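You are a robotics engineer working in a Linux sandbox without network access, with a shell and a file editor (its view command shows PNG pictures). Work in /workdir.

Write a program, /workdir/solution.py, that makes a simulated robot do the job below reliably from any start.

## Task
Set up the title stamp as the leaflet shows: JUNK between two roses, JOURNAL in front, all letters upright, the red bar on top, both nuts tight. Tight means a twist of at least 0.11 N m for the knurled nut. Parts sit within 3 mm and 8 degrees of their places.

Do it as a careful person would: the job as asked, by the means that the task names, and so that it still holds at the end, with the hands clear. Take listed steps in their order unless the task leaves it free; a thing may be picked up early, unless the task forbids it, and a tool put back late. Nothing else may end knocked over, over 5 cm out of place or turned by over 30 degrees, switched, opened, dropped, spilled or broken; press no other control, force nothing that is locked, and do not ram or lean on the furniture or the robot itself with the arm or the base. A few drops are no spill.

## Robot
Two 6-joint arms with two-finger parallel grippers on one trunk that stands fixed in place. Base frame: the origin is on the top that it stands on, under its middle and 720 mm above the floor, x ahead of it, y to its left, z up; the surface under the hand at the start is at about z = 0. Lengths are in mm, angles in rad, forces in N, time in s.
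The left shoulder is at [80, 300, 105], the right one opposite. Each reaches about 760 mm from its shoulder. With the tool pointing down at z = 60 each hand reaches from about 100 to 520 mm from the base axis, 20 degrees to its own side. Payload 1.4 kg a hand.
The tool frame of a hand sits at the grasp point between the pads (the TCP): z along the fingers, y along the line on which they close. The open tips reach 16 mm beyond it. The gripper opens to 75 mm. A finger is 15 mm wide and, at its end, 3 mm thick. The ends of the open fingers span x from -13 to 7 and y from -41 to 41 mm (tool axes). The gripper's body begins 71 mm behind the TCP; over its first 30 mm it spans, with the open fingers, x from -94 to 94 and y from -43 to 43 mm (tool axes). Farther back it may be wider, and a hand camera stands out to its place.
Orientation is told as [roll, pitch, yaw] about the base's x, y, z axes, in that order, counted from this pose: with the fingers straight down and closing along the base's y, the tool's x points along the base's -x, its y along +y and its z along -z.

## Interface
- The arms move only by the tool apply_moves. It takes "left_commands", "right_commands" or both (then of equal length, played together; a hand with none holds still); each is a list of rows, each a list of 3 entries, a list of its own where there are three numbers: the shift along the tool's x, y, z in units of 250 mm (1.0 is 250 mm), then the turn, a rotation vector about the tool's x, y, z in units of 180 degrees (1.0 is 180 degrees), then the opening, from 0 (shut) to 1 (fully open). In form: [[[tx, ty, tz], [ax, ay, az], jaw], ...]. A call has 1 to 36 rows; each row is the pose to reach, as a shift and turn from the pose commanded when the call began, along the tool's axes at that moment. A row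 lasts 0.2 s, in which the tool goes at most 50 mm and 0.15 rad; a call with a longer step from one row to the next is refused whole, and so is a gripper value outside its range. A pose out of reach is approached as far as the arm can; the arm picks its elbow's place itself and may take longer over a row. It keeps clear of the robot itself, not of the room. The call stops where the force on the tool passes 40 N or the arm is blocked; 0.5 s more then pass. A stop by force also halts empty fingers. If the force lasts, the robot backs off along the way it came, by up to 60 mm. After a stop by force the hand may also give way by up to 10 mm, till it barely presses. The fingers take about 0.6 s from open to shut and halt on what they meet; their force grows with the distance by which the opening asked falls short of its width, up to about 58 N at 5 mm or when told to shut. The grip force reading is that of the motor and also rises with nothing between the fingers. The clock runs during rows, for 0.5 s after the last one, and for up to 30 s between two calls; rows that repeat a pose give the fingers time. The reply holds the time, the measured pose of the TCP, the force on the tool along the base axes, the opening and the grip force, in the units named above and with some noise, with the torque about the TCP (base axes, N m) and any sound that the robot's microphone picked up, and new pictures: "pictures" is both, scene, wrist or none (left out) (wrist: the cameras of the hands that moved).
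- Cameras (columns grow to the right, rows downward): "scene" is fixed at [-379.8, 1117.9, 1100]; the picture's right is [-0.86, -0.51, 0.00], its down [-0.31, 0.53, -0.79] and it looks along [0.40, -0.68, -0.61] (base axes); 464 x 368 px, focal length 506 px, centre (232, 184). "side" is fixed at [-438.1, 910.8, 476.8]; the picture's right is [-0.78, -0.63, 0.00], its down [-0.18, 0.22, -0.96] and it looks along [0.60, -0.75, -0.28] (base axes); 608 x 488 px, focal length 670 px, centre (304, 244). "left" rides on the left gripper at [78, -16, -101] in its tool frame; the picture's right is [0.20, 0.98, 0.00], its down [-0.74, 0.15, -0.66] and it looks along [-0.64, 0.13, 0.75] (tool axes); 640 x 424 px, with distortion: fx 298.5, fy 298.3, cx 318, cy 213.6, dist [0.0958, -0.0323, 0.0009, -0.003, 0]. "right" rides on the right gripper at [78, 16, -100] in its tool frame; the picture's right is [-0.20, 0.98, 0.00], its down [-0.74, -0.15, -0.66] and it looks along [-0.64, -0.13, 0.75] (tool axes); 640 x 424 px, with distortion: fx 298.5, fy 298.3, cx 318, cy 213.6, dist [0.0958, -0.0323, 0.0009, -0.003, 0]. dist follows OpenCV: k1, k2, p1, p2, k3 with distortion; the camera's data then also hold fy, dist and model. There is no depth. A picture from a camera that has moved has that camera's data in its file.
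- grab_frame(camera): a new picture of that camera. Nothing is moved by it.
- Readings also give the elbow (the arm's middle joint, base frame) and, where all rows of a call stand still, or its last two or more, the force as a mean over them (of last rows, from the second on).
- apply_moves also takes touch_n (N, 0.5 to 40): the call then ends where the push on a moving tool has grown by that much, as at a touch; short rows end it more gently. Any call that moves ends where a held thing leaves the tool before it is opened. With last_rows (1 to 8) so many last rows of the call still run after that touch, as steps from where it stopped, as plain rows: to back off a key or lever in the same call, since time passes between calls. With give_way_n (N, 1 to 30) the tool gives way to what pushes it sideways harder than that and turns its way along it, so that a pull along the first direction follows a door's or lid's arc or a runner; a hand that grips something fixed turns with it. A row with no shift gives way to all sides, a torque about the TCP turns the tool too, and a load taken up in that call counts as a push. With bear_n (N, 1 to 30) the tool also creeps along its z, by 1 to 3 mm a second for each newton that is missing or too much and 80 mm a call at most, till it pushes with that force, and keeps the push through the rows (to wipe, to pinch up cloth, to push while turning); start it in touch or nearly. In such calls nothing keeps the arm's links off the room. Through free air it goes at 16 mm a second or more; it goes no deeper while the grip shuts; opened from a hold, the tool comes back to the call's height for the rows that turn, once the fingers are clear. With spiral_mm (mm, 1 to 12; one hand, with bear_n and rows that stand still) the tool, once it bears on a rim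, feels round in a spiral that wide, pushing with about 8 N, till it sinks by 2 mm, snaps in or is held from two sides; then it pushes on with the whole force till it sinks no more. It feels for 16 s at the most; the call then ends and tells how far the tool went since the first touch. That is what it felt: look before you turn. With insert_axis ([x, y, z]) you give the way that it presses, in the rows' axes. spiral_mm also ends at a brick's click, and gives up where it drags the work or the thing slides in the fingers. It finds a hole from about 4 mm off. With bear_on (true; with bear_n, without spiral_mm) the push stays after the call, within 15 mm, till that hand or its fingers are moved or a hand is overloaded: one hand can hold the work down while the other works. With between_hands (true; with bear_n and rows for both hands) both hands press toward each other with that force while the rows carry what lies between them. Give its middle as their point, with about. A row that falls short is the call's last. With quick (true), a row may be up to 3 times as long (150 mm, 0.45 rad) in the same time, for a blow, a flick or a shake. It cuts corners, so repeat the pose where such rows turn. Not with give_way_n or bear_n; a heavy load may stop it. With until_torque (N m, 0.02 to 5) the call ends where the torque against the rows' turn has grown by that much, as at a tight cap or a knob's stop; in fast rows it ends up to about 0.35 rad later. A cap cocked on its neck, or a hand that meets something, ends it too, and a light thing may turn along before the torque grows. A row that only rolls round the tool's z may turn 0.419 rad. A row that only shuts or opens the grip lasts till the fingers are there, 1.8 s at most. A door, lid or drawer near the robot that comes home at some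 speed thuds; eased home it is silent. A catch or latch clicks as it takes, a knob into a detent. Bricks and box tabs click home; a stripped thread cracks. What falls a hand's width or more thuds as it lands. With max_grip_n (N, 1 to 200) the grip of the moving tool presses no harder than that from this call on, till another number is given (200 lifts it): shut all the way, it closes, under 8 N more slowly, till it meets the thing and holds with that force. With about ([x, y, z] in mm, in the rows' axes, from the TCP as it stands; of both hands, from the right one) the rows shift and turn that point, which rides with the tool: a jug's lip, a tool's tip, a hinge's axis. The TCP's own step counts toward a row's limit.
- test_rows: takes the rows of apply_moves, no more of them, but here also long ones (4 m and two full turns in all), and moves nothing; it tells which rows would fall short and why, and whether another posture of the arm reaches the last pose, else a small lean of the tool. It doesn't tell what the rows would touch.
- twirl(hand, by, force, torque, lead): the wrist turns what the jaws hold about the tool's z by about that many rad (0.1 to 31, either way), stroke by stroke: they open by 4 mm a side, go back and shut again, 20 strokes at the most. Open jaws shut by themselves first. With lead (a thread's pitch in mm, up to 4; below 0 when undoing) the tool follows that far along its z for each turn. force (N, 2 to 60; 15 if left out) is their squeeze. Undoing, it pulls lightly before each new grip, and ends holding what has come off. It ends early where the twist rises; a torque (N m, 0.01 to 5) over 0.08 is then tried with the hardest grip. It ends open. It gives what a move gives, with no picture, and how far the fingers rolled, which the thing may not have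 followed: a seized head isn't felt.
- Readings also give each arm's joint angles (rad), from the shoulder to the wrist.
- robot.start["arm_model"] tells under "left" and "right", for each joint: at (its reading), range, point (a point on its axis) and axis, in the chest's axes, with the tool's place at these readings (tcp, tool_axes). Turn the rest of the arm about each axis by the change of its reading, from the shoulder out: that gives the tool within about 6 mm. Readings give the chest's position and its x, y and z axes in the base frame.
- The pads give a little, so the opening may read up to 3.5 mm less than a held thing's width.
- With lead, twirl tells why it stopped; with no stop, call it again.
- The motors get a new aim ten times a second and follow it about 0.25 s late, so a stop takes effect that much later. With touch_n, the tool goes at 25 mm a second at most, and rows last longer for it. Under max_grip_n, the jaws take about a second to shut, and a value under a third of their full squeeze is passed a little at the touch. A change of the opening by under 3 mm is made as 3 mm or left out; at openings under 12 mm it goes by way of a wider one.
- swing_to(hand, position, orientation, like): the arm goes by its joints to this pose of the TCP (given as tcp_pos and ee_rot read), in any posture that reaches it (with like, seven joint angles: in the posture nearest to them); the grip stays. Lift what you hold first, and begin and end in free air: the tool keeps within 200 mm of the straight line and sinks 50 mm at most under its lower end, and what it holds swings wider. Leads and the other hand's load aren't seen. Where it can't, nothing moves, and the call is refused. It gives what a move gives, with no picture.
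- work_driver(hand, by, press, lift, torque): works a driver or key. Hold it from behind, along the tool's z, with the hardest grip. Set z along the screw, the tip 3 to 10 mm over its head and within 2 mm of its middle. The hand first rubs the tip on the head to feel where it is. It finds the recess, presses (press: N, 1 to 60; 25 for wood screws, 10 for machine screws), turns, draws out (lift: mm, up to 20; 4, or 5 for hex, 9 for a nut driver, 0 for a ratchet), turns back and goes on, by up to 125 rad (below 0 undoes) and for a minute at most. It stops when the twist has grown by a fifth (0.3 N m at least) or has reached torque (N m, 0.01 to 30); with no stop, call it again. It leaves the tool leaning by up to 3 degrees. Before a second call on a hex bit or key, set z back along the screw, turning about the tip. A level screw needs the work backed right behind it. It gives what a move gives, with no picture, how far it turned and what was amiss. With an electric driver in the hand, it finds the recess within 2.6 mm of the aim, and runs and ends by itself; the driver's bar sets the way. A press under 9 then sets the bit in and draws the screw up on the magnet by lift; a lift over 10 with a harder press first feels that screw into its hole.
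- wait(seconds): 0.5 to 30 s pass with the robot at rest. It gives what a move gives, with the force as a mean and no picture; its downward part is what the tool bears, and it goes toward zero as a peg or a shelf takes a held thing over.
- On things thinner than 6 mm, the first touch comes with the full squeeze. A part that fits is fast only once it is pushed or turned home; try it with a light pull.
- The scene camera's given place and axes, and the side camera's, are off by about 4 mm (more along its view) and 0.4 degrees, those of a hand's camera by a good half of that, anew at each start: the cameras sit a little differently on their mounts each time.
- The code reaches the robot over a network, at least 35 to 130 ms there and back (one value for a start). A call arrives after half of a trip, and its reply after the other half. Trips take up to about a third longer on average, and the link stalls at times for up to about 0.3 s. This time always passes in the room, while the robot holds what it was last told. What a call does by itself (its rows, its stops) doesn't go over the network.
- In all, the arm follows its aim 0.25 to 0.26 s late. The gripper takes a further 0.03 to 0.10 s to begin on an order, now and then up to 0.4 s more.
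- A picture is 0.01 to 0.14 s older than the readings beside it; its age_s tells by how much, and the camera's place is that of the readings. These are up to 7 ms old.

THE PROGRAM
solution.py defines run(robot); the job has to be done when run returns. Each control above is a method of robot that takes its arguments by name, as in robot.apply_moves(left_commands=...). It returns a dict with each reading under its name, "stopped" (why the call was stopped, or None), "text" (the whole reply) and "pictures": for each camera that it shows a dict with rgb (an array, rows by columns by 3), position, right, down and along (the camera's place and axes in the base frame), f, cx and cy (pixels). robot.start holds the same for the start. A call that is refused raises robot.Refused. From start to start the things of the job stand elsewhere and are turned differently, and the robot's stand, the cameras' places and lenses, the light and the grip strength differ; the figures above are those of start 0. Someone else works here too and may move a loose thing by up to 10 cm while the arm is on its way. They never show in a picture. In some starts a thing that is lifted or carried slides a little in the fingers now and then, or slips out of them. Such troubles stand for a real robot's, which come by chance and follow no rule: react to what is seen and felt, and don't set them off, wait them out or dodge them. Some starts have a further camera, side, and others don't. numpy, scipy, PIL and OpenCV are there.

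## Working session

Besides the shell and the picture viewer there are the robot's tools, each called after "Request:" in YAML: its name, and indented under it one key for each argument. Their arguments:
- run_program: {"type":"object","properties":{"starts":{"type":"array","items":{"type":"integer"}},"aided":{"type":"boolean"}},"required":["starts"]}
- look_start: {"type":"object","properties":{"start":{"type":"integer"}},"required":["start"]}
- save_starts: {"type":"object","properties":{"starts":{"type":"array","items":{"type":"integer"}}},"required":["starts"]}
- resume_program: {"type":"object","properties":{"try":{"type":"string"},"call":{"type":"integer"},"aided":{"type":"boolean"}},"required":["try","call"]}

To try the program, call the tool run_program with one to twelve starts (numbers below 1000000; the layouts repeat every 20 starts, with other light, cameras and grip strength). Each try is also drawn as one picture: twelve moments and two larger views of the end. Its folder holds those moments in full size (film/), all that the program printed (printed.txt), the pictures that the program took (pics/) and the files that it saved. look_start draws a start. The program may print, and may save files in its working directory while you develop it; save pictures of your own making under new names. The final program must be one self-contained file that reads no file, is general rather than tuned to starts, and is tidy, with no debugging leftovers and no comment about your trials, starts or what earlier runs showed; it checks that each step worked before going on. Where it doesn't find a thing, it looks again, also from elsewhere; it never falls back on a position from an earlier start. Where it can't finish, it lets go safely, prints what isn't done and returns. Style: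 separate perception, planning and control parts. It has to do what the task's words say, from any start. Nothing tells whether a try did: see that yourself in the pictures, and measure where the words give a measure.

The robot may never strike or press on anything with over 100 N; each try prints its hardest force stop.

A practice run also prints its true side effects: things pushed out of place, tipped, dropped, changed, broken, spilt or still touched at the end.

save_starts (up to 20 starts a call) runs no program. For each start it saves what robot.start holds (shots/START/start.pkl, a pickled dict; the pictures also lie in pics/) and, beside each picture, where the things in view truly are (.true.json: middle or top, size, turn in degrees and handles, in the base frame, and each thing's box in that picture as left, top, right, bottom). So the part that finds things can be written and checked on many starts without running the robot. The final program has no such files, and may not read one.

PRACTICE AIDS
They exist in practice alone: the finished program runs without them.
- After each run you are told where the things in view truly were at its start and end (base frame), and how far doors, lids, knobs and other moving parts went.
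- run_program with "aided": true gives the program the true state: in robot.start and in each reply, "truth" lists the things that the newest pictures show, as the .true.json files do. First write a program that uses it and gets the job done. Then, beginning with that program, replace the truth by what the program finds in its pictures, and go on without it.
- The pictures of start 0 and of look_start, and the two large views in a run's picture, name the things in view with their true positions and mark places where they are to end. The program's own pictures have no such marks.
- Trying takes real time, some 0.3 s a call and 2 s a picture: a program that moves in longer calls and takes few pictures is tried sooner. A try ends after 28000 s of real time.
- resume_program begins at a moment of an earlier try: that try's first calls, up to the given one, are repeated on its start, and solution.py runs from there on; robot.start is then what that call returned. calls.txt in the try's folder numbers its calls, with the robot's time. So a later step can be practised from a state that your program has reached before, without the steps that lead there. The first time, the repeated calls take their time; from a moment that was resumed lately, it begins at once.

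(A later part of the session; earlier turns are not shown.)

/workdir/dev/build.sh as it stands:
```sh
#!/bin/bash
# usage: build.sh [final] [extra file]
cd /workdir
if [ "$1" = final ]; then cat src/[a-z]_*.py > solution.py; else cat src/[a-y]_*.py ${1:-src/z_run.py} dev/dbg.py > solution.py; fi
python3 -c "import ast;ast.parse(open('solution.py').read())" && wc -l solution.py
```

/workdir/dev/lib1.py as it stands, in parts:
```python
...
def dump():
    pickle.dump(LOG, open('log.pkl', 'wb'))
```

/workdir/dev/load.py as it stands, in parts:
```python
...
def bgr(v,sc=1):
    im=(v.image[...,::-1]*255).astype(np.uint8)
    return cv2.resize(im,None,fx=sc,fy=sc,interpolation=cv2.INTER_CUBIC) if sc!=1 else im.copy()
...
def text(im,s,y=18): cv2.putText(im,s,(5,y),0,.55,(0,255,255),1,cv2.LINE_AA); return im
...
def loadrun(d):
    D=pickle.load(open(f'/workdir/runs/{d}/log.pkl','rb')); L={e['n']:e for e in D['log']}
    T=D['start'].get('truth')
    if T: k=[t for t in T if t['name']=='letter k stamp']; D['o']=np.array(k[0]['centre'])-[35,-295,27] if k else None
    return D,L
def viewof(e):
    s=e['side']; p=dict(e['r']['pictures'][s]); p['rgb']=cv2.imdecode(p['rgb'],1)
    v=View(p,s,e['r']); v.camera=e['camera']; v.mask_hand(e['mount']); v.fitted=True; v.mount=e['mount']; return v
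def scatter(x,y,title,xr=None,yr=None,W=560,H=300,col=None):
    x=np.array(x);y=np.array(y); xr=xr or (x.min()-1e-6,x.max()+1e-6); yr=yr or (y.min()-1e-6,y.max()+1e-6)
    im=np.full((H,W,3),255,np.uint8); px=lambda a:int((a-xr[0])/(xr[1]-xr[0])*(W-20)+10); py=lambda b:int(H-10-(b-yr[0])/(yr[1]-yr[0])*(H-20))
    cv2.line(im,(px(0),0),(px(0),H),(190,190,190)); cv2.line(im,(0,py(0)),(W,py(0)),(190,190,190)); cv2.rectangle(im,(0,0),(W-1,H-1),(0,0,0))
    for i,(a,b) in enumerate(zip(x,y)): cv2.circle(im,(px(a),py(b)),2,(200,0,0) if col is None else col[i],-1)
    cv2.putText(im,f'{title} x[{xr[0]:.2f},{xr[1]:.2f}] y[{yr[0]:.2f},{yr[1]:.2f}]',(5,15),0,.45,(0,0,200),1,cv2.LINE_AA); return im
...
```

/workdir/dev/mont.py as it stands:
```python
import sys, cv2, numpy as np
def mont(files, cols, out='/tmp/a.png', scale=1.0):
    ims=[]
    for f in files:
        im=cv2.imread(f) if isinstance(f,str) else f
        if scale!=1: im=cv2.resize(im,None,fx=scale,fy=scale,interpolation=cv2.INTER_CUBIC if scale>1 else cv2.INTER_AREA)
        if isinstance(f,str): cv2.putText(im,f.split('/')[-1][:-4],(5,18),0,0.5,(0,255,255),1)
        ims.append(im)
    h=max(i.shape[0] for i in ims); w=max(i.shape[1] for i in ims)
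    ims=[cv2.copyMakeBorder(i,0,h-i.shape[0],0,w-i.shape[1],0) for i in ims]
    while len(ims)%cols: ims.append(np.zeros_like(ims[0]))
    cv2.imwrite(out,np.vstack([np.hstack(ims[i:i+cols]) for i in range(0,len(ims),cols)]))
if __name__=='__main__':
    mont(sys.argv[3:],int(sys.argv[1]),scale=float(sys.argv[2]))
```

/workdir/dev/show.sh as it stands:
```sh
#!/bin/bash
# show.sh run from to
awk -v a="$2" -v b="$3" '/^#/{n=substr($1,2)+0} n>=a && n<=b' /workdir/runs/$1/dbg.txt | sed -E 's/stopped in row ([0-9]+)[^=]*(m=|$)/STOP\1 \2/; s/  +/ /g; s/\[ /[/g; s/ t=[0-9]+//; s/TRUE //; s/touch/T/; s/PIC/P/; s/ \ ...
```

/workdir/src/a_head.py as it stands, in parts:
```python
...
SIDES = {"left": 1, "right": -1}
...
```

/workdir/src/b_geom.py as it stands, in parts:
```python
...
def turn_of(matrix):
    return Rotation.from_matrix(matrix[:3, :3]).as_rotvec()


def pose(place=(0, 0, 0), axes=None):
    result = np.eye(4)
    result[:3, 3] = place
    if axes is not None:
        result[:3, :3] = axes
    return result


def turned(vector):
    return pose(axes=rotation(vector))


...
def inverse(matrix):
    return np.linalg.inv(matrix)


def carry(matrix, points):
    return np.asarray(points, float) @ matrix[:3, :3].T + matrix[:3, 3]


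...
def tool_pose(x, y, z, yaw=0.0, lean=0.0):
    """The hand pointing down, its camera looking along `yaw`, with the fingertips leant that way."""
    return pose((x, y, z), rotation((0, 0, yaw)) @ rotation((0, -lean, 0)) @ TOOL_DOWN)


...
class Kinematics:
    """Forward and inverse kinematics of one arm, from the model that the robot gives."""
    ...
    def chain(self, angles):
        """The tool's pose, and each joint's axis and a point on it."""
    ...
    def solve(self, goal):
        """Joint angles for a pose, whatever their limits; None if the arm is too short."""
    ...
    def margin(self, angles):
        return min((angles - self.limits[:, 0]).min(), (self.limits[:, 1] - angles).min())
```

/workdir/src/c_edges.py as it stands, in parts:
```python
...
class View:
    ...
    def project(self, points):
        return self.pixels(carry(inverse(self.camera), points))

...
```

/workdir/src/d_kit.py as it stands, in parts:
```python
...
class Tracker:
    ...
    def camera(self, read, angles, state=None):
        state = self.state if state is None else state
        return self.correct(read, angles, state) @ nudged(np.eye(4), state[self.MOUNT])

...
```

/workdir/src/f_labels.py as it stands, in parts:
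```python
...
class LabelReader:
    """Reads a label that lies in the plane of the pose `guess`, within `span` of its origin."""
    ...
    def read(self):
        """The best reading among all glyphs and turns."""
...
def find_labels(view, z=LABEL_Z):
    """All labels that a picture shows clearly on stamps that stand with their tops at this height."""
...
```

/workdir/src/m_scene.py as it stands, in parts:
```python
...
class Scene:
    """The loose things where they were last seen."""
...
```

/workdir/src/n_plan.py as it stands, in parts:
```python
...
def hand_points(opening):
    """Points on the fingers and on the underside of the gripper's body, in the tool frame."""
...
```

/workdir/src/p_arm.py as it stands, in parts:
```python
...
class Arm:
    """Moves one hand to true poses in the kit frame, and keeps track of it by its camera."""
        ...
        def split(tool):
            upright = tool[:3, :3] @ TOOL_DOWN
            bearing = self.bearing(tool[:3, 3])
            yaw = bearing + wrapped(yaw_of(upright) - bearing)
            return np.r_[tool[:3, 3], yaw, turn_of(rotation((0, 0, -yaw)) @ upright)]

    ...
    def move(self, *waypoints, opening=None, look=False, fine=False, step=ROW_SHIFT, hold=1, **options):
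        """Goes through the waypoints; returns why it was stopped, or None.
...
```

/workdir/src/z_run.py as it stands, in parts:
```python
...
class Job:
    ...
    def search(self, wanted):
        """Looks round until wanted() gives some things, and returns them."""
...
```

```bash
cd /workdir; cat > /tmp/a1.py <<'E'
exec(open('/workdir/dev/load.py').read())
for d,ns in (('014_start12',(37,38,44,45)),('014_start14',(104,105,106,107,111,112,113))):
    D,L=loadrun(d)
    for n in ns:
        r=L[n]['r']; s=L[n]['side']
        print(d,n,r[s+'_tcp_pos'],r[s+'_ee_rot'],r[s+'_joint angles'],r['stopped'])
        for k in r:
            if 'reach' in k or 'self' in k: print('   ',k,r[k])
    print(D['start']['arm_model'][s]['range'], D['o'], D['start']['arm_model'][s]['point'])
E
python3 /tmp/a1.py | cut -c1-420 | head -40; dev/show.sh 014_start14 113 130 | head -20
```

```text
014_start12 37 [175.3, -291.9, 83.2] [0.053, 0.072, 0.608] [0.194, -0.367, 0.0, 2.304, 1.29, 1.552, -0.412] None
014_start12 38 [175.0, -293.4, 80.2] [0.044, 0.086, 0.609] [0.199, -0.358, 0.0, 2.314, 1.279, 1.564, -0.408] stopped in row 1 (right hand): the force on the tool changed by as much as was asked; the commanded pose now lies on the row's line, as far along as the tool got
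    right hand out of reach, approached as far as the arm can row 1 (row 1: the arm would meet the robot's body; short by 16.0 mm and 0.017 rad)
014_start12 44 [174.0, -289.8, 81.1] [0.05, 0.08, 0.619] [0.216, -0.361, 0.0, 2.313, 1.285, 1.555, -0.403] None
014_start12 45 [174.1, -291.2, 80.7] [0.047, 0.087, 0.616] [0.215, -0.358, 0.0, 2.313, 1.285, 1.562, -0.4] stopped in row 2 (right hand): the force on the tool changed by as much as was asked; the commanded pose now lies on the row's line, as far along as the tool got
    right hand out of reach, approached as far as the arm can row 1 (row 1: the arm would meet the robot's body; short by 19.0 mm and 0.017 rad)
[[-2.58309, 3.01942], [-1.53589, 2.05949], [0.0, 0.0], [0.03491, 3.05433], [-1.53589, 1.53589], [0.03491, 3.10669], [-2.05949, 2.05949]] [225.  30.   0.] [[60.0, -300.0, -40.9], [80.0, -299.9, 0.0], [80.0, -299.9, 0.0], [192.6, -299.5, 238.8], [443.5, -298.5, 264.7], [482.3, -298.4, 190.3], [442.5, -298.4, 155.4]]
014_start14 104 [196.9, 322.5, 80.2] [-0.033, 0.017, 0.014] [-0.155, -0.316, 0.0, 2.272, 1.208, 1.541, -0.141] None
014_start14 105 [197.8, 322.9, 70.2] [-0.033, 0.019, 0.009] [-0.155, -0.304, 0.0, 2.304, 1.166, 1.539, -0.147] None
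    left hand out of reach, approached as far as the arm can row 1 (row 1: the arm would meet the robot's body; short by 17.0 mm and 0.0 rad)
014_start14 106 [197.7, 322.9, 70.2] [-0.033, 0.019, 0.009] [-0.155, -0.304, 0.0, 2.304, 1.166, 1.539, -0.147] None
    left hand out of reach, approached as far as the arm can row 1 (row 1: the arm would meet the robot's body; short by 4.0 mm and 0.0 rad)
014_start14 107 [197.6, 323.4, 69.8] [-0.035, 0.021, 0.003] [-0.157, -0.302, 0.0, 2.304, 1.166, 1.539, -0.154] None
014_start14 111 [195.6, 322.6, 101.2] [-0.031, 0.023, 0.009] [-0.154, -0.326, 0.0, 2.196, 1.299, 1.543, -0.145] None
014_start14 112 [199.0, 324.4, 95.7] [-0.033, 0.018, 0.019] [-0.164, -0.314, 0.0, 2.208, 1.269, 1.539, -0.145] None
014_start14 113 [198.2, 323.1, 94.6] [-0.033, 0.021, 0.016] [-0.157, -0.314, 0.0, 2.213, 1.269, 1.541, -0.143] None
[[-2.58309, 3.01942], [-1.53589, 2.05949], [0.0, 0.0], [0.03491, 3.05433], [-1.53589, 1.53589], [0.03491, 3.10669], [-2.05949, 2.05949]] [225.  30.   0.] [[60.0, 300.0, -40.9], [80.0, 299.9, 0.0], [80.0, 299.9, 0.0], [191.4, 299.5, 239.4], [441.8, 298.6, 269.6], [481.5, 298.5, 195.8], [442.1, 298.4, 160.3]]
#113 l P [-27.3 295.8 94.6] y=0 [-0.1 0.2] F=[0.5,1.4,0.4] w=30.1 
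#114 l P [-27.4 293.7 94.8] y=1 [-0. -0.] F=[1.2,1.4,-0.4] w=30.1 
#115 l P [-26.9 294.7 94.3] y=-1 [-0. 0.1] F=[0.1,0.1,0.2] w=30.1 
SETBACK the hand can't get at the stamp J
#116 l [-26.7 294.8 94.7] y=-1 [0.1 -0.1] F=[0.7,0.0,0.7] w=38.2 
#117 l P [-27.5 294.7 119.3] y=-1 [0.1 -0.1] F=[0.1,-0.5,-0.7] w=38.2 
== stamp J left [-24.8 295.2 48.] -> [-21. 56.8 48.] lean 0 cost 0.4 holder [-0.2 -0.3 -0.2] wall 252
#118 l P [-29.3 295.1 100.3] y=-0 [0.1 0.1] F=[0.5,-0.6,1.2] w=29.2 
#119 l P [-27.2 295.4 95.1] y=0 [0. -0.1] F=[0.0,0.6,0.9] w=29.2 
#120 l P [-27. 295.2 94.6] y=-0 [-0. 0.] F=[-0.1,1.4,0.8] w=29.2 
#121 l P [-27. 295.3 94.5] y=-1 [-0.1 0.] F=[-1.1,-0.1,-0.2] w=29.2 
#122 l P [-27. 295.3 94.5] y=-1 [-0.1 -0.] F=[1.6,0.0,0.8] w=29.2 
SETBACK the hand can't get at the stamp J
#123 l [-26.5 295.6 94.7] y=-1 [-0.1 0.1] F=[-0.4,-0.1,-0.7] w=37.1 
#124 l P [-27. 295.5 120.6] y=-1 [-0.1 -0.1] F=[0.1,-0.9,-1.1] w=37.1 
== stamp J left [-24.8 295.2 48.] -> [-21. 56.8 48.] lean 0 cost 0.4 holder [-0.2 -0.3 -0.2] wall 260
#125 l P [-29.6 295.4 100.5] y=-1 [-0.1 0.2] F=[1.3,0.0,1.1] w=31.1 
#126 l P [-27.6 295.2 95.5] y=-0 [-0.1 0.1] F=[-0.8,-0.8,-0.4] w=31.1 
#127 l P [-27.6 295.4 95.3] y=-0 [-0.1 -0.2] F=[0.9,1.2,1.9] w=31.1 
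#128 l P [-26.7 294.5 94.3] y=-1 [-0. 0.1] F=[0.2,0.2,0.7] w=31.1 
```

```bash
cd /workdir; mkdir -p exp; cat > exp/self.py <<'E'
def run(robot):
    import pickle
    rng = np.random.default_rng(1)
    scene = Scene(); out = []
    for side in SIDES:
        arm = Arm(robot, side, scene); g = SIDES[side]; K = arm.kinematics
        other = [s for s in SIDES if s != side][0]
        arm.move(tool_pose(300, g * 250, 130))
        cur = arm.command
        for i in range(450 if g > 0 else 100):
            yaw = rng.uniform(-2.2, 2.2); z = rng.uniform(15, 170)
            lean = rng.choice([0, 0, 0.15, 0.3, 0.6, -0.15, -0.3]); side_lean = rng.choice([0, 0, 0, 0.3, -0.3])
            y = g * rng.uniform(-60, 440)
            poses = []
            for x in np.arange(290, 80, -6.0):
                p = tool_pose(x, y, z, yaw, lean) @ turned((side_lean, 0, 0))
                a = K.solve(p)
                if a is None or K.margin(a) < 0.02:
                    if poses: break
                    continue
                poses.append(p)
            if len(poses) < 6: continue
            rows = []
            for p in poses[:36]:
                rel = inverse(cur) @ p
                rows.append([(rel[:3, 3] / 250).tolist(), (turn_of(rel) / np.pi).tolist(), 0.4])
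            try:
                r = robot.robot.test_rows(**{side + '_commands': rows})
                out.append((side, poses[:36], r['text']))
            except robot.Refused as e:
                out.append((side, poses[:36], 'REFUSED ' + str(e)))
        arm.move(tool_pose(215, g * 320, 140))
    pickle.dump((robot.start['arm_model'], out), open('self.pkl', 'wb'))
    print(len(out)); print(r.keys())
E
dev/build.sh exp/self.py
```

```text
1788 solution.py
```

Request:
run_program:
  starts: [12]
  aided: true

```text
start 12: the program ran to its end; ended at 77 s after 440 calls; force stops 0; side effects: none; picture: runs/015_start12/film.png
truly, at the start (base frame, mm): rose stamp middle [260.0, 325.0, 27.0], turned -90.0 degrees; letter j stamp middle [200.0, 325.0, 27.0], turned -90.0 degrees; letter u stamp middle [180.0, -285.0, 27.0], turned -53.0 degrees; letter n stamp middle [200.0, 225.0, 27.0], turned 0.0 degrees; letter k stamp middle [260.0, -265.0, 27.0], turned -90.0 degrees; rose stamp middle [200.0, -165.0, 27.0], turned -180.0 degrees; letter j stamp middle [200.0, -215.0, 27.0], turned -90.0 degrees; letter o stamp middle [200.0, 275.0, 27.0], turned -90.0 degrees; letter u stamp middle [260.0, 175.0, 27.0], turned -180.0 degrees; letter r stamp middle [260.0, -115.0, 27.0], turned -90.0 degrees; letter n stamp middle [260.0, 275.0, 27.0], turned 0.0 degrees; letter a stamp middle [200.0, 175.0, 27.0], turned -90.0 degrees; letter l stamp middle [260.0, -165.0, 27.0], turned -90.0 degrees; pressure bar middle [335.0, 30.0, 31.0], turned -90.0 degrees; knurled nut middle [330.0, 186.0, 12.0], turned -90.0 degrees; knurled nut middle [330.0, -126.0, 12.0], turned -90.0 degrees
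truly, at the end (base frame, mm): rose stamp middle [260.0, 325.0, 27.0], turned -90.0 degrees; letter j stamp middle [200.0, 325.0, 27.0], turned -90.0 degrees; letter u stamp middle [180.0, -285.0, 27.0], turned -53.0 degrees; letter n stamp middle [200.0, 225.0, 27.0], turned 0.0 degrees; letter k stamp middle [260.0, -265.0, 27.0], turned -90.0 degrees; rose stamp middle [200.0, -165.0, 27.0], turned -180.0 degrees; letter j stamp middle [200.0, -215.0, 27.0], turned -90.0 degrees; letter o stamp middle [200.0, 275.0, 27.0], turned -90.0 degrees; letter u stamp middle [260.0, 175.0, 27.0], turned -180.0 degrees; letter r stamp middle [260.0, -115.0, 27.0], turned -90.0 degrees; letter n stamp middle [260.0, 275.0, 27.0], turned 0.0 degrees; letter l stamp middle [260.0, -165.0, 27.0], turned -90.0 degrees; pressure bar middle [335.0, 30.0, 31.0], turned -90.0 degrees; knurled nut middle [330.0, 186.0, 12.0], turned -90.0 degrees; knurled nut middle [330.0, -126.0, 12.0], turned -90.0 degrees; letter e stamp middle [260.0, 225.0, 27.0], turned -90.0 degrees
436
dict_keys(['stopped', 'text', 'every row is in reach', 'truth', 'pictures'])
```

```bash
cd /workdir; cat > /tmp/a2.py <<'E'
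exec(open('/workdir/dev/load.py').read())
import re, collections
M,out=pickle.load(open('runs/015_start12/self.pkl','rb'))
c=collections.Counter()
for s,P,t in out:
    for m in re.finditer(r'row (\d+): ([^;)]*)',t): c[m.group(2)]+=1
    if t.startswith('REF'): c[t[:80]]+=1
print(c)
k=0
for s,P,t in out:
    if 'body' in t:
        print(len(P),t[:900]); k+=1
        if k>1: break
print(M['left'])
E
python3 /tmp/a2.py | cut -c1-1500 | head -30
```

```text
Counter({"the arm would meet the robot's body": 208, 'joint 4 at its end (1 is at the shoulder': 1})
35 left hand would fall short: row 30, 31, 32, 33, 34, 35 (row 30: the arm would meet the robot's body; short by 8.0 mm and 0.0 rad; no clear posture reaches the last pose from here)
35 left hand would fall short: row 24, 25, 26, 27, 28, 29, 30, 31, 32, 33, 34, 35 (row 24: the arm would meet the robot's body; short by 7.0 mm and 0.0 rad; no clear posture reaches the last pose from here; it does with the tool turned by [-0.227, -0.454, -0.157] rad about the base axes)
{'at': [0.00401, 0.43494, 0.0, 1.25576, 1.44723, 1.56521, 0.00803], 'range': [[-2.58309, 3.01942], [-1.53589, 2.05949], [0.0, 0.0], [0.03491, 3.05433], [-1.53589, 1.53589], [0.03491, 3.10669], [-2.05949, 2.05949]], 'point': [[60.0, 300.0, -40.9], [80.0, 299.9, 0.0], [80.0, 299.9, 0.0], [191.3, 299.4, 239.4], [441.7, 298.4, 269.7], [481.4, 298.3, 195.8], [442.1, 298.2, 160.4]], 'axis': [[0.0, 0.0, -1.0], [0.0041, 1.0, 0.0], [0.0, 0.0, 0.0], [0.0041, 1.0, 0.0], [0.0041, 1.0, 0.0], [1.0, -0.0041, 0.0036], [-0.0036, 0.0055, 1.0]], 'slides': [False, False, False, False, False, False, False], 'tcp': [398.5, 297.4, 29.2], 'tool_axes': [[-1.0, -0.0039, -0.0035], [-0.0038, 1.0, -0.0055], [0.0036, -0.0055, -1.0]]}
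```

```bash
cd /workdir; cat > /tmp/a2.py <<'E'
exec(open('/workdir/dev/load.py').read())
import re, collections
M,out=pickle.load(open('runs/015_start12/self.pkl','rb'))
D,L=loadrun('015_start12'); K={s:Kinematics(D['start'],s) for s in SIDES}
data=[]
for s,P,t in out:
    m=re.search(r'fall short: row ([\d, ]+)',t); bad=set(map(int,m.group(1).replace(',',' ').split())) if m else set()
    f=min(bad) if bad else None
    if f==1: print('first row', P[0][:3,3], t[:150]); continue
    for i,p in enumerate(P):
        if f and i+1>f: break
        if i>=len(P)-1 or (f and i+1>=f-1) or i%4==0:
            a=K[s].solve(p); _,ax,pts=K[s].chain(a)
            data.append((s,p,a,pts,bool(f and i+1==f)))
pickle.dump(data,open('/tmp/self.pkl','wb'))
def seg(P,a,b):
    t=np.clip((P-a)@(b-a)/((b-a)@(b-a)),0,1); return np.linalg.norm(P-a-t[:,None]*(b-a),axis=1)
H=hand_points(30)
rows=[]
for s,p,a,pts,bad in data:
    W=carry(p,H); b0=pts[0].copy(); b0[2]=0; b1=pts[0].copy(); b1[2]=105
    rows.append((seg(W,b0,b1).min(),seg(W,pts[1],pts[2]).min(),np.hypot(*(p[:2,3]-pts[0][:2])),p[2,3],a[5],a[3],np.hypot(W[:,0],W[:,1]).min(),bad))
R=np.array(rows); col=[(0,0,255) if b else (200,150,0) for b in R[:,-1]]
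o=np.argsort(R[:,-1]); R=R[o]; col=[col[i] for i in o]
ims=[scatter(R[:,0],R[:,1],'base vs upper',(0,160),(0,160),col=col),scatter(R[:,2],R[:,3],'r vs z',(40,260),(0,180),col=col),scatter(R[:,2],R[:,4],'r vs roll',(40,260),col=col),scatter(R[:,6],R[:,0],'origin vs base',(0,300),(0,200),col=col)]
cv2.imwrite('/tmp/a.png',np.vstack([np.hstack(ims[:2]),np.hstack(ims[2:])]))
E
python3 /tmp/a2.py | cut -c1-300 | head -30
```

```text
first row [290.   428.11 147.3 ] left hand would fall short: row 1 (row 1: joint 4 at its end (1 is at the shoulder); short by 70.0 mm and 0.681 rad; another posture of the arm reache
```

View /tmp/a.png

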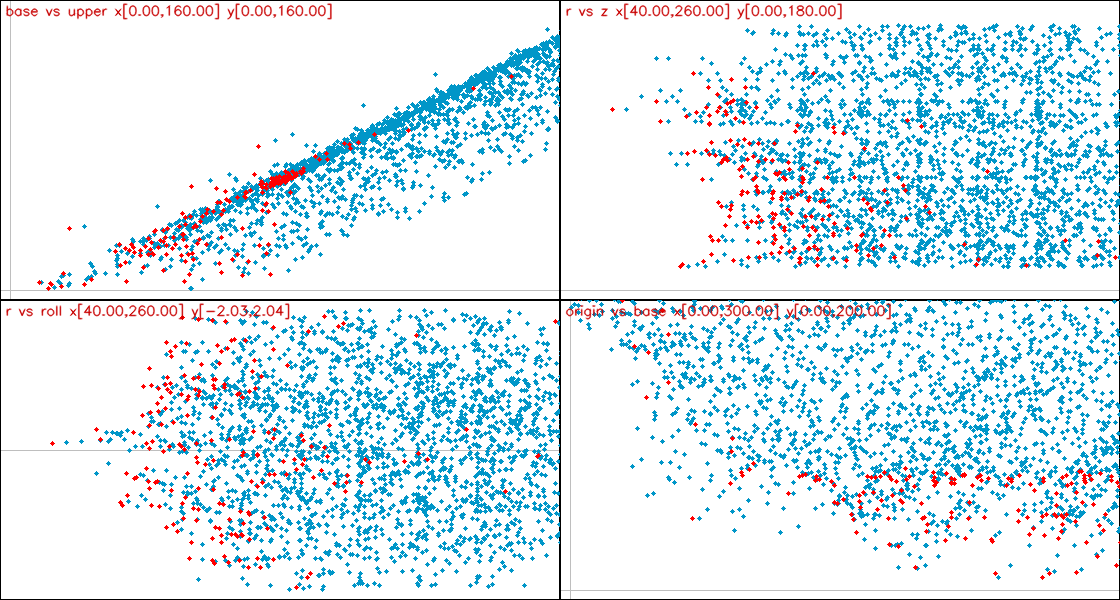

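```bash
cd /workdir; cat > /tmp/a3.py <<'E'
exec(open('/workdir/dev/load.py').read())
data=pickle.load(open('/tmp/self.pkl','rb'))
def seg(P,a,b):
    t=np.clip((P-a)@(b-a)/((b-a)@(b-a)),0,1); return np.linalg.norm(P-a-t[:,None]*(b-a),axis=1)
H=hand_points(30); out=[]
for s,p,a,pts,bad in data:
    W=carry(p,H); b0=pts[0].copy(); b0[2]=0; b1=pts[0].copy(); b1[2]=105
    d=seg(W,b0,b1); i=d.argmin()
    if bad: out.append((d.min(),s[0],p[:3,3],a,H[i],W[i]))
out.sort(key=lambda x:-x[0])
for o in out[:22]+out[22::12]: print('%.0f'%o[0],o[1],np.round(o[2]),o[3],np.round(o[4]),np.round(o[5]))
for d,n in (('014_start12',37),('014_start12',38),('014_start12',44),('014_start14',104),('014_start14',105),('014_start14',113)):
    D,L=loadrun(d); e=L[n]; s=e['side']; r=e['r']; K=Kinematics(D['start'],s)
    a=np.array(r[s+'_joint angles'])[K.joints]; p,_,pts=K.chain(a); W=carry(p,H); b0=pts[0].copy(); b0[2]=0; b1=pts[0].copy(); b1[2]=105
    dd=seg(W,b0,b1); print(d,n,dd.min(),H[dd.argmin()],W[dd.argmin()])
E
python3 /tmp/a3.py | cut -c1-300 | head -50
```

```text
278 l [ 86. -31. 169.] [ 1.47 -0.05  1.73  1.1   1.78  1.25] [ 85.  45. -85.] [ -5.  50. 209.]
265 r [92. -3. 55.] [1.39 0.45 1.59 1.38 1.69 1.19] [ 94. -43. -71.] [  5. -43. 135.]
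258 r [104.  19.  19.] [1.31 0.33 1.86 0.95 1.57 1.1 ] [105. -45. -85.] [ 11. -46. 104.]
255 r [134.  -8.  30.] [1.35 0.17 2.01 0.95 1.87 1.5 ] [  6. -45. -62.] [103. -49.  87.]
251 l [ 92. -24.  50.] [1.61 0.7  1.31 1.45 1.85 0.05] [105. -35. -85.] [ 32.  55. 149.]
249 l [164. -33.  65.] [ 1.38 -0.04  2.18  0.5   2.02  1.08] [  95.   45. -105.] [43. 52. 84.]
233 r [116. -25.  51.] [1.31 0.08 2.03 1.   1.72 1.33] [ 55. -45. -85.] [ 48. -68. 126.]
233 l [86.  6. 73.] [ 1.32 -0.16  2.22  0.78  1.56  1.52] [-31.  43. -71.] [105.  73. 128.]
232 l [ 92. -31.  33.] [1.39 0.4  1.71 1.03 1.57 0.71] [105.  45. -85.] [ 38.  70. 118.]
227 l [140. -21.  53.] [1.45 0.36 1.69 1.09 1.99 0.81] [105.  45. -85.] [ 52.  74. 112.]
222 l [86. 19. 33.] [1.43 0.62 1.52 1.42 1.64 0.61] [ 94.  43. -71.] [ 54.  80. 138.]
222 l [ 98. -25.  48.] [1.41 0.26 1.82 0.95 1.68 0.78] [105.  45. -85.] [ 31.  81. 117.]
219 l [164. -36.  17.] [1.39 0.14 2.17 0.39 1.99 0.71] [ 105.   45. -105.] [67. 82. 45.]
211 l [ 98. -59.  36.] [1.65 0.16 2.09 0.43 2.06 0.35] [ 105.   45. -105.] [65. 89. 71.]
210 l [128.  25.  69.] [1.44 0.24 1.79 1.22 1.98 1.07] [105.  45. -85.] [ 19.  95. 129.]
209 l [122.  45.  21.] [1.36 0.08 2.15 1.   1.86 1.87] [-75.  45. -62.] [147. 110. 102.]
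208 l [ 86. -19.  40.] [1.46 0.39 1.7  1.05 1.57 0.25] [105.  45. -85.] [ 90.  96. 125.]
200 r [92. 31. 27.] [ 1.46  0.2   1.99  0.7   1.41 -0.54] [ 105.   45. -105.] [ 110. -107.   96.]
183 l [98. 47. 31.] [ 1.45  0.45  1.75  1.24  1.59 -0.08] [105. -25. -85.] [ 70. 121. 143.]
174 l [86.  3. 49.] [1.46 0.17 1.93 0.9  1.62 0.34] [ 105.   45. -105.] [ 75. 130. 137.]
169 l [158. 119.  16.] [1.36 0.09 2.23 1.12 2.17 1.67] [  6.  45. -62.] [109. 138.  73.]
148 l [98. 48. 22.] [ 1.44  0.18  2.04  0.92  1.57 -0.1 ] [105. -25. -85.] [ 69. 152. 107.]
137 l [122.  66.  32.] [ 1.42  0.09  2.11  0.94  1.57 -0.6 ] [105. -45. -85.] [127. 180. 117.]
87 l [146. 225.  44.] [ 0.76 -0.29  2.42  1.27  1.35 -1.34] [  6. -45. -62.] [132. 252. 115.]
83 l [146. 371. 130.] [ 0.3  -0.67  2.36  1.5   1.99 -0.68] [-20. -36. -44.] [124. 320. 154.]
82 l [ 98. 189.  83.] [ 0.91 -0.56  2.39  1.31  1.57  1.06] [  6.  44. -59.] [ 85. 231. 142.]
80 l [158. 261.  52.] [ 0.02 -0.33  2.44  1.33  1.61  1.44] [-24.  42. -56.] [139. 289. 118.]
79 l [170. 354.  83.] [-0.09 -0.65  2.43  1.36  1.57 -1.61] [-53. -40. -53.] [132. 299. 136.]
77 l [146. 211.  49.] [ 0.11 -0.42  2.55  1.17  1.31  1.02] [-10.  45. -62.] [126. 260. 105.]
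75 r [ 176. -305.   66.] [ 0.49 -0.51  2.47  1.26  1.7  -1.02] [  6.  45. -62.] [ 131. -299.  129.]
70 l [116. 211.  96.] [ 0.88 -0.66  2.36  1.34  1.68  0.85] [ 55.  43. -71.] [ 52. 255. 158.]
63 l [110. 243. 121.] [ 0.68 -0.62  2.26  1.5   1.57  0.3 ] [ 6. 18. 13.] [111. 263. 108.]
56 l [188. 267. 102.] [-0.1  -1.01  2.5   1.21  1.06 -1.22] [ 55. -45. -85.] [102. 332. 127.]
52 l [182. 311.  23.] [0.21 0.02 2.37 1.1  1.82 0.14] [ 94.  -4. -71.] [111. 290. 115.]
49 l [212. 241.  51.] [ 0.37 -0.37  2.4   0.96  1.58  0.06] [105.  15. -85.] [106. 291. 120.]
43 l [200. 316.  21.] [ 0.36 -0.51  2.66  0.85  1.83 -0.52] [  75.  -45. -105.] [ 95. 325. 108.]
37 l [146. 352.  56.] [-0.78 -0.54  2.49  1.19  1.57  0.56] [ 70.  43. -71.] [ 88. 293. 127.]
16 l [170. 243.  75.] [ 0.5  -1.21  2.65  1.06  1.74  0.62] [  55.   45. -105.] [ 59. 288. 116.]
014_start12 37 62.178756813758966 [ 94.  43. -71.] [  80.5  -310.35  162.85]
014_start12 38 60.122200813504385 [ 94.  43. -71.] [  80.94 -310.75  160.4 ]
014_start12 44 60.328441009841605 [ 94.  43. -71.] [  79.81 -309.07  161.33]
014_start14 104 65.84064400688771 [ 94.   -19.55 -71.  ] [104.32 304.24 153.6 ]
014_start14 105 59.64558936540062 [ 94.   -19.55 -71.  ] [105.05 305.01 143.89]
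014_start14 113 78.4467802263273 [ 94.   -19.55 -71.  ] [105.77 304.84 168.61]
```

```bash
cd /workdir; cat > /tmp/a3.py <<'E'
exec(open('/workdir/dev/load.py').read())
from scipy.optimize import differential_evolution
data=pickle.load(open('/tmp/self.pkl','rb'))
H0=hand_points(30); 
body=np.array(list(itertools.product(np.linspace(-94,94,9),(-43,43),(-71,-101))))
cam=np.array(list(itertools.product((55,105),(-45,45),(-85,-120))))
wrist=np.array([(35*c,35*s,z) for z in (-130,-165,-200) for c,s in ((1,0),(-1,0),(0,1),(0,-1))])
fing=np.array([(0,0,10),(0,20,-20),(0,-20,-20)])
H=np.r_[body,cam,wrist,fing]
bad=np.array([d[4] for d in data]); W=np.array([carry(d[1],H) for d in data]); P=np.array([d[3] for d in data]); A=np.array([d[2] for d in data])
W=np.concatenate([W,P[:,3:]],1)
g=np.array([SIDES[d[0]] for d in data]); tcp=np.array([d[1][:3,3] for d in data])
trunk=(np.abs(tcp[:,1])<140)
# shoulder
def sh(x):
    rad=(P[:,1]-P[:,0]); rad[:,2]=0; rad/=np.linalg.norm(rad,axis=1,keepdims=True)
    c=P[:,0]+rad*x[0]; q=W-c[:,None]; q[...,2]=W[...,2]-np.clip(W[...,2],0,x[1]); return np.linalg.norm(q,axis=2).min(1)
def tr(x):
    q=np.stack([np.maximum(W[...,0]-x[0],0),np.maximum(np.abs(W[...,1])-x[1],0),np.maximum(W[...,2]-x[2],0)],-1); return np.linalg.norm(q,axis=2).min(1)
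for f,m,b in ((sh,~trunk,[(-20,40),(40,200)]),(tr,trunk,[(-40,80),(0,120),(50,300)])):
    def cost(x):
        d=f(x); R=np.sort(d[m&bad])[-1]; return (d[m&~bad]<R).sum()+0.05*R
    r=differential_evolution(cost,b,seed=0,maxiter=15,popsize=8,polish=False); d=f(r.x); print(r.x,r.fun,np.percentile(d[m&bad],[0,10,50,90,100]),np.percentile(d[m&~bad],[0,1,5]),(m&bad).sum())
    if f is sh: xs=r.x
for dd,n in (('014_start12',37),('014_start12',38),('014_start12',44),('014_start14',104),('014_start14',105),('014_start14',113)):
    D,L=loadrun(dd); e=L[n]; s=e['side']; r=e['r']; K=Kinematics(D['start'],s)
    a=np.array(r[s+'_joint angles'])[K.joints]; p,_,pts=K.chain(a); W=carry(p,H)[None]; P=pts[None]; print(dd,n,sh(xs))
E
python3 /tmp/a3.py | cut -c1-300 | head -50
```

```text
[11.98 74.59] 665.2506011036639 [  2.99  45.19  77.61  95.08 105.01] [ 2.95 39.13 58.6 ] 182
[ 56.92 116.24 268.85] 0.0 [0. 0. 0. 0. 0.] [0. 0. 0.] 26
014_start12 37 [89.58]
014_start12 38 [87.28]
014_start12 44 [87.88]
014_start14 104 [88.79]
014_start14 105 [80.27]
014_start14 113 [102.85]
```

```bash
cd /workdir; cat > /tmp/a3.py <<'E'
exec(open('/workdir/dev/load.py').read())
from scipy.optimize import least_squares
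data=pickle.load(open('/tmp/self.pkl','rb'))
bad=np.array([d[4] for d in data]); T=np.array([d[1] for d in data]); P=np.array([d[3] for d in data]); A=np.array([d[2] for d in data])
g=np.array([SIDES[d[0]] for d in data]); tcp=T[:,:3,3]
trunk=(np.abs(tcp[:,1])<140)
def seg(W,a,b):
    ab=(b-a)[:,None]; t=np.clip(((W-a[:,None])*ab).sum(2)/(ab*ab).sum(2),0,1); return np.linalg.norm(W-a[:,None]-t[...,None]*ab,axis=2)
def slack(x,T,P,g):
    S=x[:12].reshape(3,4); C=np.repeat(S[None,:,:3],len(T),0); C[:,:,1]*=g[:,None]
    W=np.einsum('nij,nkj->nki',T[:,:3,:3],C)+T[:,None,:3,3]
    rad=(P[:,1]-P[:,0]); rad[:,2]=0; rad/=np.linalg.norm(rad,axis=1,keepdims=True); ax=np.cross([0,0,1],rad)
    top=P[:,1]+rad*x[12]+[0,0,x[13]]; bot=top*[1,1,0]
    d1=seg(W,bot,top)-S[:,3]
    d2=seg(W,P[:,1],P[:,2])-S[:,3]+x[14]
    return np.minimum(d1,d2).min(1),np.argmin(np.c_[d1,d2],1)
m=~trunk
x0=np.array([80,-16,-100,75, -44,0,-100,100, -20,0,-40,85, 0,0,20.])
def res(x):
    s,_=slack(x,T[m],P[m],g[m]); return np.r_[np.where(bad[m],np.maximum(s+1,0),np.minimum(s-1,0)),0.02*(x-x0)]
best=None
for k in range(12):
    r=least_squares(res,x0+np.random.default_rng(k).normal(0,15,15)*(k>0),loss='soft_l1',f_scale=3)
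    if best is None or r.cost<best.cost: best=r
x=best.x; print(np.round(x),best.cost); s,w=slack(x,T,P,g)
print('bad',np.percentile(s[m&bad],[0,10,50,90,97,100]),'good',np.percentile(s[m&~bad],[0,1,2,5]),np.bincount(w[m&bad]))
for dd,n in (('014_start12',37),('014_start12',38),('014_start12',44),('014_start14',104),('014_start14',105),('014_start14',113)):
    D,L=loadrun(dd); e=L[n]; sd=e['side']; r=e['r']; K=Kinematics(D['start'],sd)
    a=np.array(r[sd+'_joint angles'])[K.joints]; p,_,pts=K.chain(a); print(dd,n,slack(x,p[None],pts[None],np.array([SIDES[sd]])))
S=x[:12].reshape(3,4); C=np.repeat(S[None,:,:3],len(T),0); C[:,:,1]*=g[:,None]
W=np.einsum('nij,nkj->nki',T[:,:3,:3],C)+T[:,None,:3,3]
for i in np.where(trunk&bad)[0][::2]: print(np.round(W[i]).astype(int).tolist(),np.round(P[i,2:5]).astype(int).tolist())
E
python3 /tmp/a3.py | cut -c1-300 | head -50
```

```text
[  82.  -20. -117.   17.  -30.   -3.  -59.   64.   10.   43.  -17.    9.   54.   -3.  -44.] 1578.7845838937317
bad [-16.6   -9.3   -1.7    8.43  14.06  38.44] good [-11.48  -4.54  -2.19   1.48] [ 1 79  4 56 25 17]
014_start12 37 (array([3.24]), array([3]))
014_start12 38 (array([2.33]), array([3]))
014_start12 44 (array([1.45]), array([3]))
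014_start14 104 (array([3.23]), array([3]))
014_start14 105 (array([0.22]), array([3]))
014_start14 113 (array([9.28]), array([3]))
[[115, 85, 203], [139, 174, 115], [75, 148, 86]] [[-35, 384, 324], [152, 219, 287], [186, 189, 216]]
[[6, 22, 146], [131, 2, 132], [127, 66, 94]] [[71, 219, 362], [104, -25, 308], [108, -56, 230]]
[[6, 17, 151], [113, -39, 112], [114, 18, 63]] [[74, 212, 360], [112, -28, 293], [119, -74, 223]]
[[106, 85, 208], [136, 172, 120], [70, 151, 91]] [[-33, 385, 325], [152, 216, 292], [185, 186, 221]]
[[41, 20, 67], [155, -34, 84], [173, 10, 26]] [[70, 245, 366], [110, 26, 247], [122, -40, 197]]
[[32, -6, 116], [158, -17, 130], [158, 15, 62]] [[62, 290, 369], [108, 56, 286], [122, -13, 240]]
[[3, 5, 190], [113, 26, 131], [67, 49, 76]] [[55, 321, 366], [114, 84, 303], [129, 26, 243]]
[[72, 150, 144], [109, 59, 64], [164, 107, 50]] [[67, 209, 359], [84, -7, 229], [85, -24, 147]]
[[15, 4, 150], [114, -52, 93], [111, 9, 50]] [[83, 178, 348], [126, -59, 274], [134, -97, 200]]
[[75, 129, 139], [96, 18, 82], [141, 60, 39]] [[69, 233, 365], [100, 4, 263], [105, -35, 189]]
[[39, 50, 57], [154, 98, 80], [129, 152, 35]] [[70, 256, 368], [116, 42, 243], [119, 27, 161]]
[[18, -2, 154], [137, -23, 114], [102, -68, 66]] [[71, -262, 368], [134, -29, 296], [145, 12, 223]]
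[[124, -79, 114], [84, 40, 93], [137, 37, 40]] [[68, -227, 363], [93, 6, 270], [99, 63, 209]]
```

```bash
cd /workdir; dev/show.sh 014_start13 50 57 230; echo; dev/show.sh 014_start14 55 61 230; echo; dev/show.sh 014_start15 240 248 230; python3 - <<'E'
exec(open('/workdir/dev/load.py').read())
for d,n in (('014_start13',53),('014_start14',58),('014_start15',244)):
    D,L=loadrun(d); print(L[n]['r']['text'][:330].replace('\n',' | ')); print({k:v for k,v in L[n]['r'].items() if 'sound' in k})
E
```

```text
#50 l P [-30. 195.1 78.8] y=-1 [0.1 -7.5] F=[1.5,-1.5,0.5] w=30.2 
#51 l T P [-27.7 194.7 54.] y=-1 [-0.2 -8.3] F=[-0.4,-0.2,1.6] w=30.2 
#52 l P [-27.9 194.9 52.9] y=-1 [-0.1 -8.1] F=[1.9,-1.9,1.7] w=13.2 
#53 l P [-27.7 194.2 102.6] y=-0 [-0.1 -8.2] F=[-1.7,1.1,-1.0] w=0.0 STOP5 m=[-24.6 194.1 55.7] d=[-0.3 -6.1 -48.7] tilt 26 vs 0
SETBACK the stamp N slipped out
#54 l [-28. 194.3 103.1] y=-0 [-0.1 -8.1] F=[-1.0,-0.2,-0.2] w=7.9 
#55 l P [-27.7 194.1 102.7] y=-0 [-0.1 -8.2] F=[-0.3,1.5,0.0] w=7.9 
== stamp N left [34.6 244.7 48.] -> [20.8 -9.5 48.] lean 8 cost 4.4 holder [-0.2 -0.1 0.] wall 128
#56 l P [30.5 246. 79.4] y=0 [0.1 -8.1] F=[-1.8,1.5,0.9] w=30.0 
#57 l T P [31.6 245.4 54.3] y=0 [0.1 -8.1] F=[0.0,-0.5,0.9] w=30.0 

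#55 l T P [-27.6 194.5 53.9] y=0 [-0.1 0.1] F=[0.7,-1.0,-0.2] w=30.2 
#56 l P [-27.6 194.5 53.9] y=0 [-0.1 0.1] F=[-0.3,-0.1,-1.4] w=13.2 
#57 l P [-25.4 192.6 101.5] y=0 [-0.2 -0.1] F=[-1.2,-0.1,-1.1] w=13.2 m=[-22.5 192.5 53.6] d=[-0.4 0.5 0.4] tilt 0 vs 0
#58 l P [-13.3 132.3 121.8] y=-26 [-0.1 0.] F=[-0.9,-0.4,-0.2] w=0.0 STOP6 m=[-10.8 131. 73.9] d=[-7.2 30. -58.9] tilt 0 vs 0
SETBACK the stamp N slipped out
#59 l [-12.7 132.8 122.1] y=-26 [-0. 0.2] F=[-0.2,0.3,-1.2] w=8.0 
#60 l P [-13.3 132.3 121.8] y=-26 [-0.1 0.1] F=[0.2,1.2,0.1] w=8.0 
== stamp N left [34.8 245. 48.] -> [20.7 -9.6 48.] lean 0 cost 1.1 holder [-0.3 -0.1 -0.1] wall 141
#61 l P [31.5 244.4 79.1] y=1 [-0.1 0.1] F=[-0.5,0.7,0.5] w=30.0 

#240 l T P [125.3 175.2 22.5] y=-30 [-0.1 0.2] F=[1.7,-1.6,0.1] w=38.2 
#241 l T P [124.1 175.9 25.7] y=-30 [0.1 -0.1] F=[1.9,-1.3,0.3] w=38.2 
#242 l P [124.1 176.1 25.8] y=-30 [0. -0.1] F=[1.5,-0.9,-0.5] w=22.4 
#243 l P [123.5 176.2 49.3] y=-30 [0.1 0.] F=[0.0,-0.6,-1.5] w=22.4 m=[123.6 176.2 29.6] d=[0.4 -0.2 -0.1] tilt 0 vs 0
#244 l P [14.8 93.9 90.2] y=-56 [-0.1 0.3] F=[-0.8,0.9,-1.3] w=0.0 STOP7 m=[14.7 93.8 70.4] d=[36.2 7.2 -60.9] tilt 161 vs 0
SETBACK the knurled nut slipped out
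#245 l [14.6 94.6 90.2] y=-56 [-0.2 0.2] F=[-0.5,-0.1,-0.4] w=8.0 
#246 l P [14.6 94.1 98.4] y=-56 [-0.1 0.2] F=[1.6,-0.9,-0.4] w=8.0 
== knurled nut right [104.7 -155.9 17.] -> [-0.2 81.8 70.5] lean 0 cost 2.9 holder [-0.2 -0.2 -0.] wall 509
#247 l [-62.1 328.2 140.3] y=3 [0.1 -0.2] F=[0.7,0.5,-0.2] w=8.0 
#248 r P [103.7 -158.6 49.6] y=30 [0. -0.3] F=[-1.0,0.8,1.0] w=37.9 
time: 106.1 | left_tcp_pos: [246.7, 113.8, 106.2] | left_ee_rot: [-0.007, -0.222, -0.035] | left_wrist_force: [-1.7, 1.1, -1.0] | left_torque: [-0.03, -0.04, -0.02] | left_width: 0.0 | left_grasp_force: 0.2 | left_joint angles: [0.764, -0.061, 0.0, 1.944, 1.089, 1.712, 0.716] | left_elbow: [63.0, 297.1, 368.9] | right_tcp_pos: [234.9, -311.8, 142
{}
time: 111.7 | left_tcp_pos: [210.0, 162.6, 123.3] | left_ee_rot: [-0.038, 0.031, -0.444] | left_wrist_force: [-0.9, -0.4, -0.2] | left_torque: [-0.04, 0.02, 0.0] | left_width: 0.0 | left_grasp_force: 39.1 | left_joint angles: [0.658, -0.08, 0.0, 1.916, 1.328, 1.527, 0.215] | left_elbow: [58.9, 300.8, 368.0] | right_tcp_pos: [219.7, -309.0, 144.3]
{}
time: 423.6 | left_tcp_pos: [291.4, 80.1, 92.5] | left_ee_rot: [-0.014, 0.033, -0.946] | left_wrist_force: [-0.8, 0.9, -1.3] | left_torque: [-0.01, 0.01, 0.03] | left_width: 0.0 | left_grasp_force: 0.0 | left_joint angles: [0.778, 0.386, 0.0, 1.497, 1.293, 1.564, -0.166] | left_elbow: [145.1, 216.0, 350.0] | right_tcp_pos: [222.4, -323.8, 138.2] | 
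{}
```

```bash
cd /workdir; grep -n "SETBACK\|==" runs/014_start8/dbg.txt | tail -12 | cut -c1-150; cat > /tmp/a4.py <<'E'
exec(open('/workdir/dev/load.py').read())
D,L=loadrun('014_start8'); print(D['o'],[(t['name'],t['centre']-D['o'],t['turn'] if 'turn' in t else t) for t in D['start']['truth'] if ' j ' in t['name']])
ims=[]
for n,e in L.items():
    if e.get('camera') is None or e['side']!='left': continue
    v=viewof(e); p=np.array([-4,315,48.]); uv=v.project(p)
    if n>5 and 20<uv[0]<620 and 20<uv[1]<400 and len(ims)<12 and (n<14 or n>max(L)-75) and np.linalg.norm(v.camera[:2,3]-p[:2])<200:
        l=LabelReader(v,pose(p),4).read(); f=[x.glyph for x in find_labels(v)]
        im=bgr(v)[max(0,int(uv[1])-50):,max(0,int(uv[0])-60):][:100,:120]; im=cv2.resize(im,(300,250),interpolation=cv2.INTER_CUBIC)
        ims.append(text(im,f'{n} {l.glyph} {l.score:.2f} {l.margin:.2f} {"".join(f)}'))
cv2.imwrite('/tmp/a.png',mont(ims,4))
E
python3 /tmp/a4.py | cut -c1-600; cat dev/mont.py
```

```text
10:== rose stamp left [ 35.3 295.2  48. ] -> [21.  47.5 48. ] lean 0 cost 0.8 holder [0. 0. 0.] wall 24
26:== stamp J right [ -25.  -244.7   48. ] -> [21.  28.7 48. ] lean 8 cost 3.3 holder [0.  0.2 0. ] wall 56
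43:== stamp U right [ -25.  -295.1   48. ] -> [-70. -30.  48.] lean 0 cost 6.9 holder [-0.1 -0.1  0.1] wall 93
54:== stamp U left [-70. -30.  48.] -> [20.8  9.7 48. ] lean 0 cost 2.1 holder [-0.2  0.2  0. ] wall 116
69:== stamp N left [-25.  194.8  48. ] -> [20.7 -9.6 48. ] lean 0 cost 1.0 holder [-0.3 -0.1 -0.1] wall 145
82:== stamp K right [  35.1 -295.2   48. ] -> [ 20.6 -28.7  48. ] lean 8 cost 3.2 holder [-0.3 -0.1 -0.1] wall 175
95:== rose stamp right [ -24.9 -194.9   48. ] -> [ 20.7 -47.7  48. ] lean 0 cost 2.1 holder [-0.2 -0.2 -0. ] wall 200
167:SETBACK not found
[275.  30.   0.] [('letter j stamp', array([ -4., 315.,  27.]), {'name': 'letter j stamp', 'centre': [271.0, 345.0, 27.0], 'size': [14.0, 14.0, 42.0], 'yaw': -48.0, 'tilt': 0, 'foot_top_z': [6.0, 48.0]}), ('letter j stamp', array([ -25., -245.,   27.]), {'name': 'letter j stamp', 'centre': [250.0, -215.0, 27.0], 'size': [14.0, 14.0, 42.0], 'yaw': -90.0, 'tilt': 0, 'foot_top_z': [6.0, 48.0]})]
import sys, cv2, numpy as np
def mont(files, cols, out='/tmp/a.png', scale=1.0):
    ims=[]
    for f in files:
        im=cv2.imread(f) if isinstance(f,str) else f
        if scale!=1: im=cv2.resize(im,None,fx=scale,fy=scale,interpolation=cv2.INTER_CUBIC if scale>1 else cv2.INTER_AREA)
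        if isinstance(f,str): cv2.putText(im,f.split('/')[-1][:-4],(5,18),0,0.5,(0,255,255),1)
        ims.append(im)
    h=max(i.shape[0] for i in ims); w=max(i.shape[1] for i in ims)
    ims=[cv2.copyMakeBorder(i,0,h-i.shape[0],0,w-i.shape[1],0) for i in ims]
    while len(ims)%cols: ims.append(np.zeros_like(ims[0]))
    cv2.imwrite(out,np.vstack([np.hstack(ims[i:i+cols]) for i in range(0,len(ims),cols)]))
if __name__=='__main__':
    mont(sys.argv[3:],int(sys.argv[1]),scale=float(sys.argv[2]))Traceback (most recent call last):
  File "/tmp/a4.py", line 11, in <module>
    cv2.imwrite('/tmp/a.png',mont(ims,4))
    ~~~~~~~~~~~^^^^^^^^^^^^^^^^^^^^^^^^^^
cv2.error: OpenCV(4.12.0) /io/opencv/modules/imgcodecs/src/loadsave.cpp:1146: error: (-215:Assertion failed) !_img.empty() in function 'imwrite'
```

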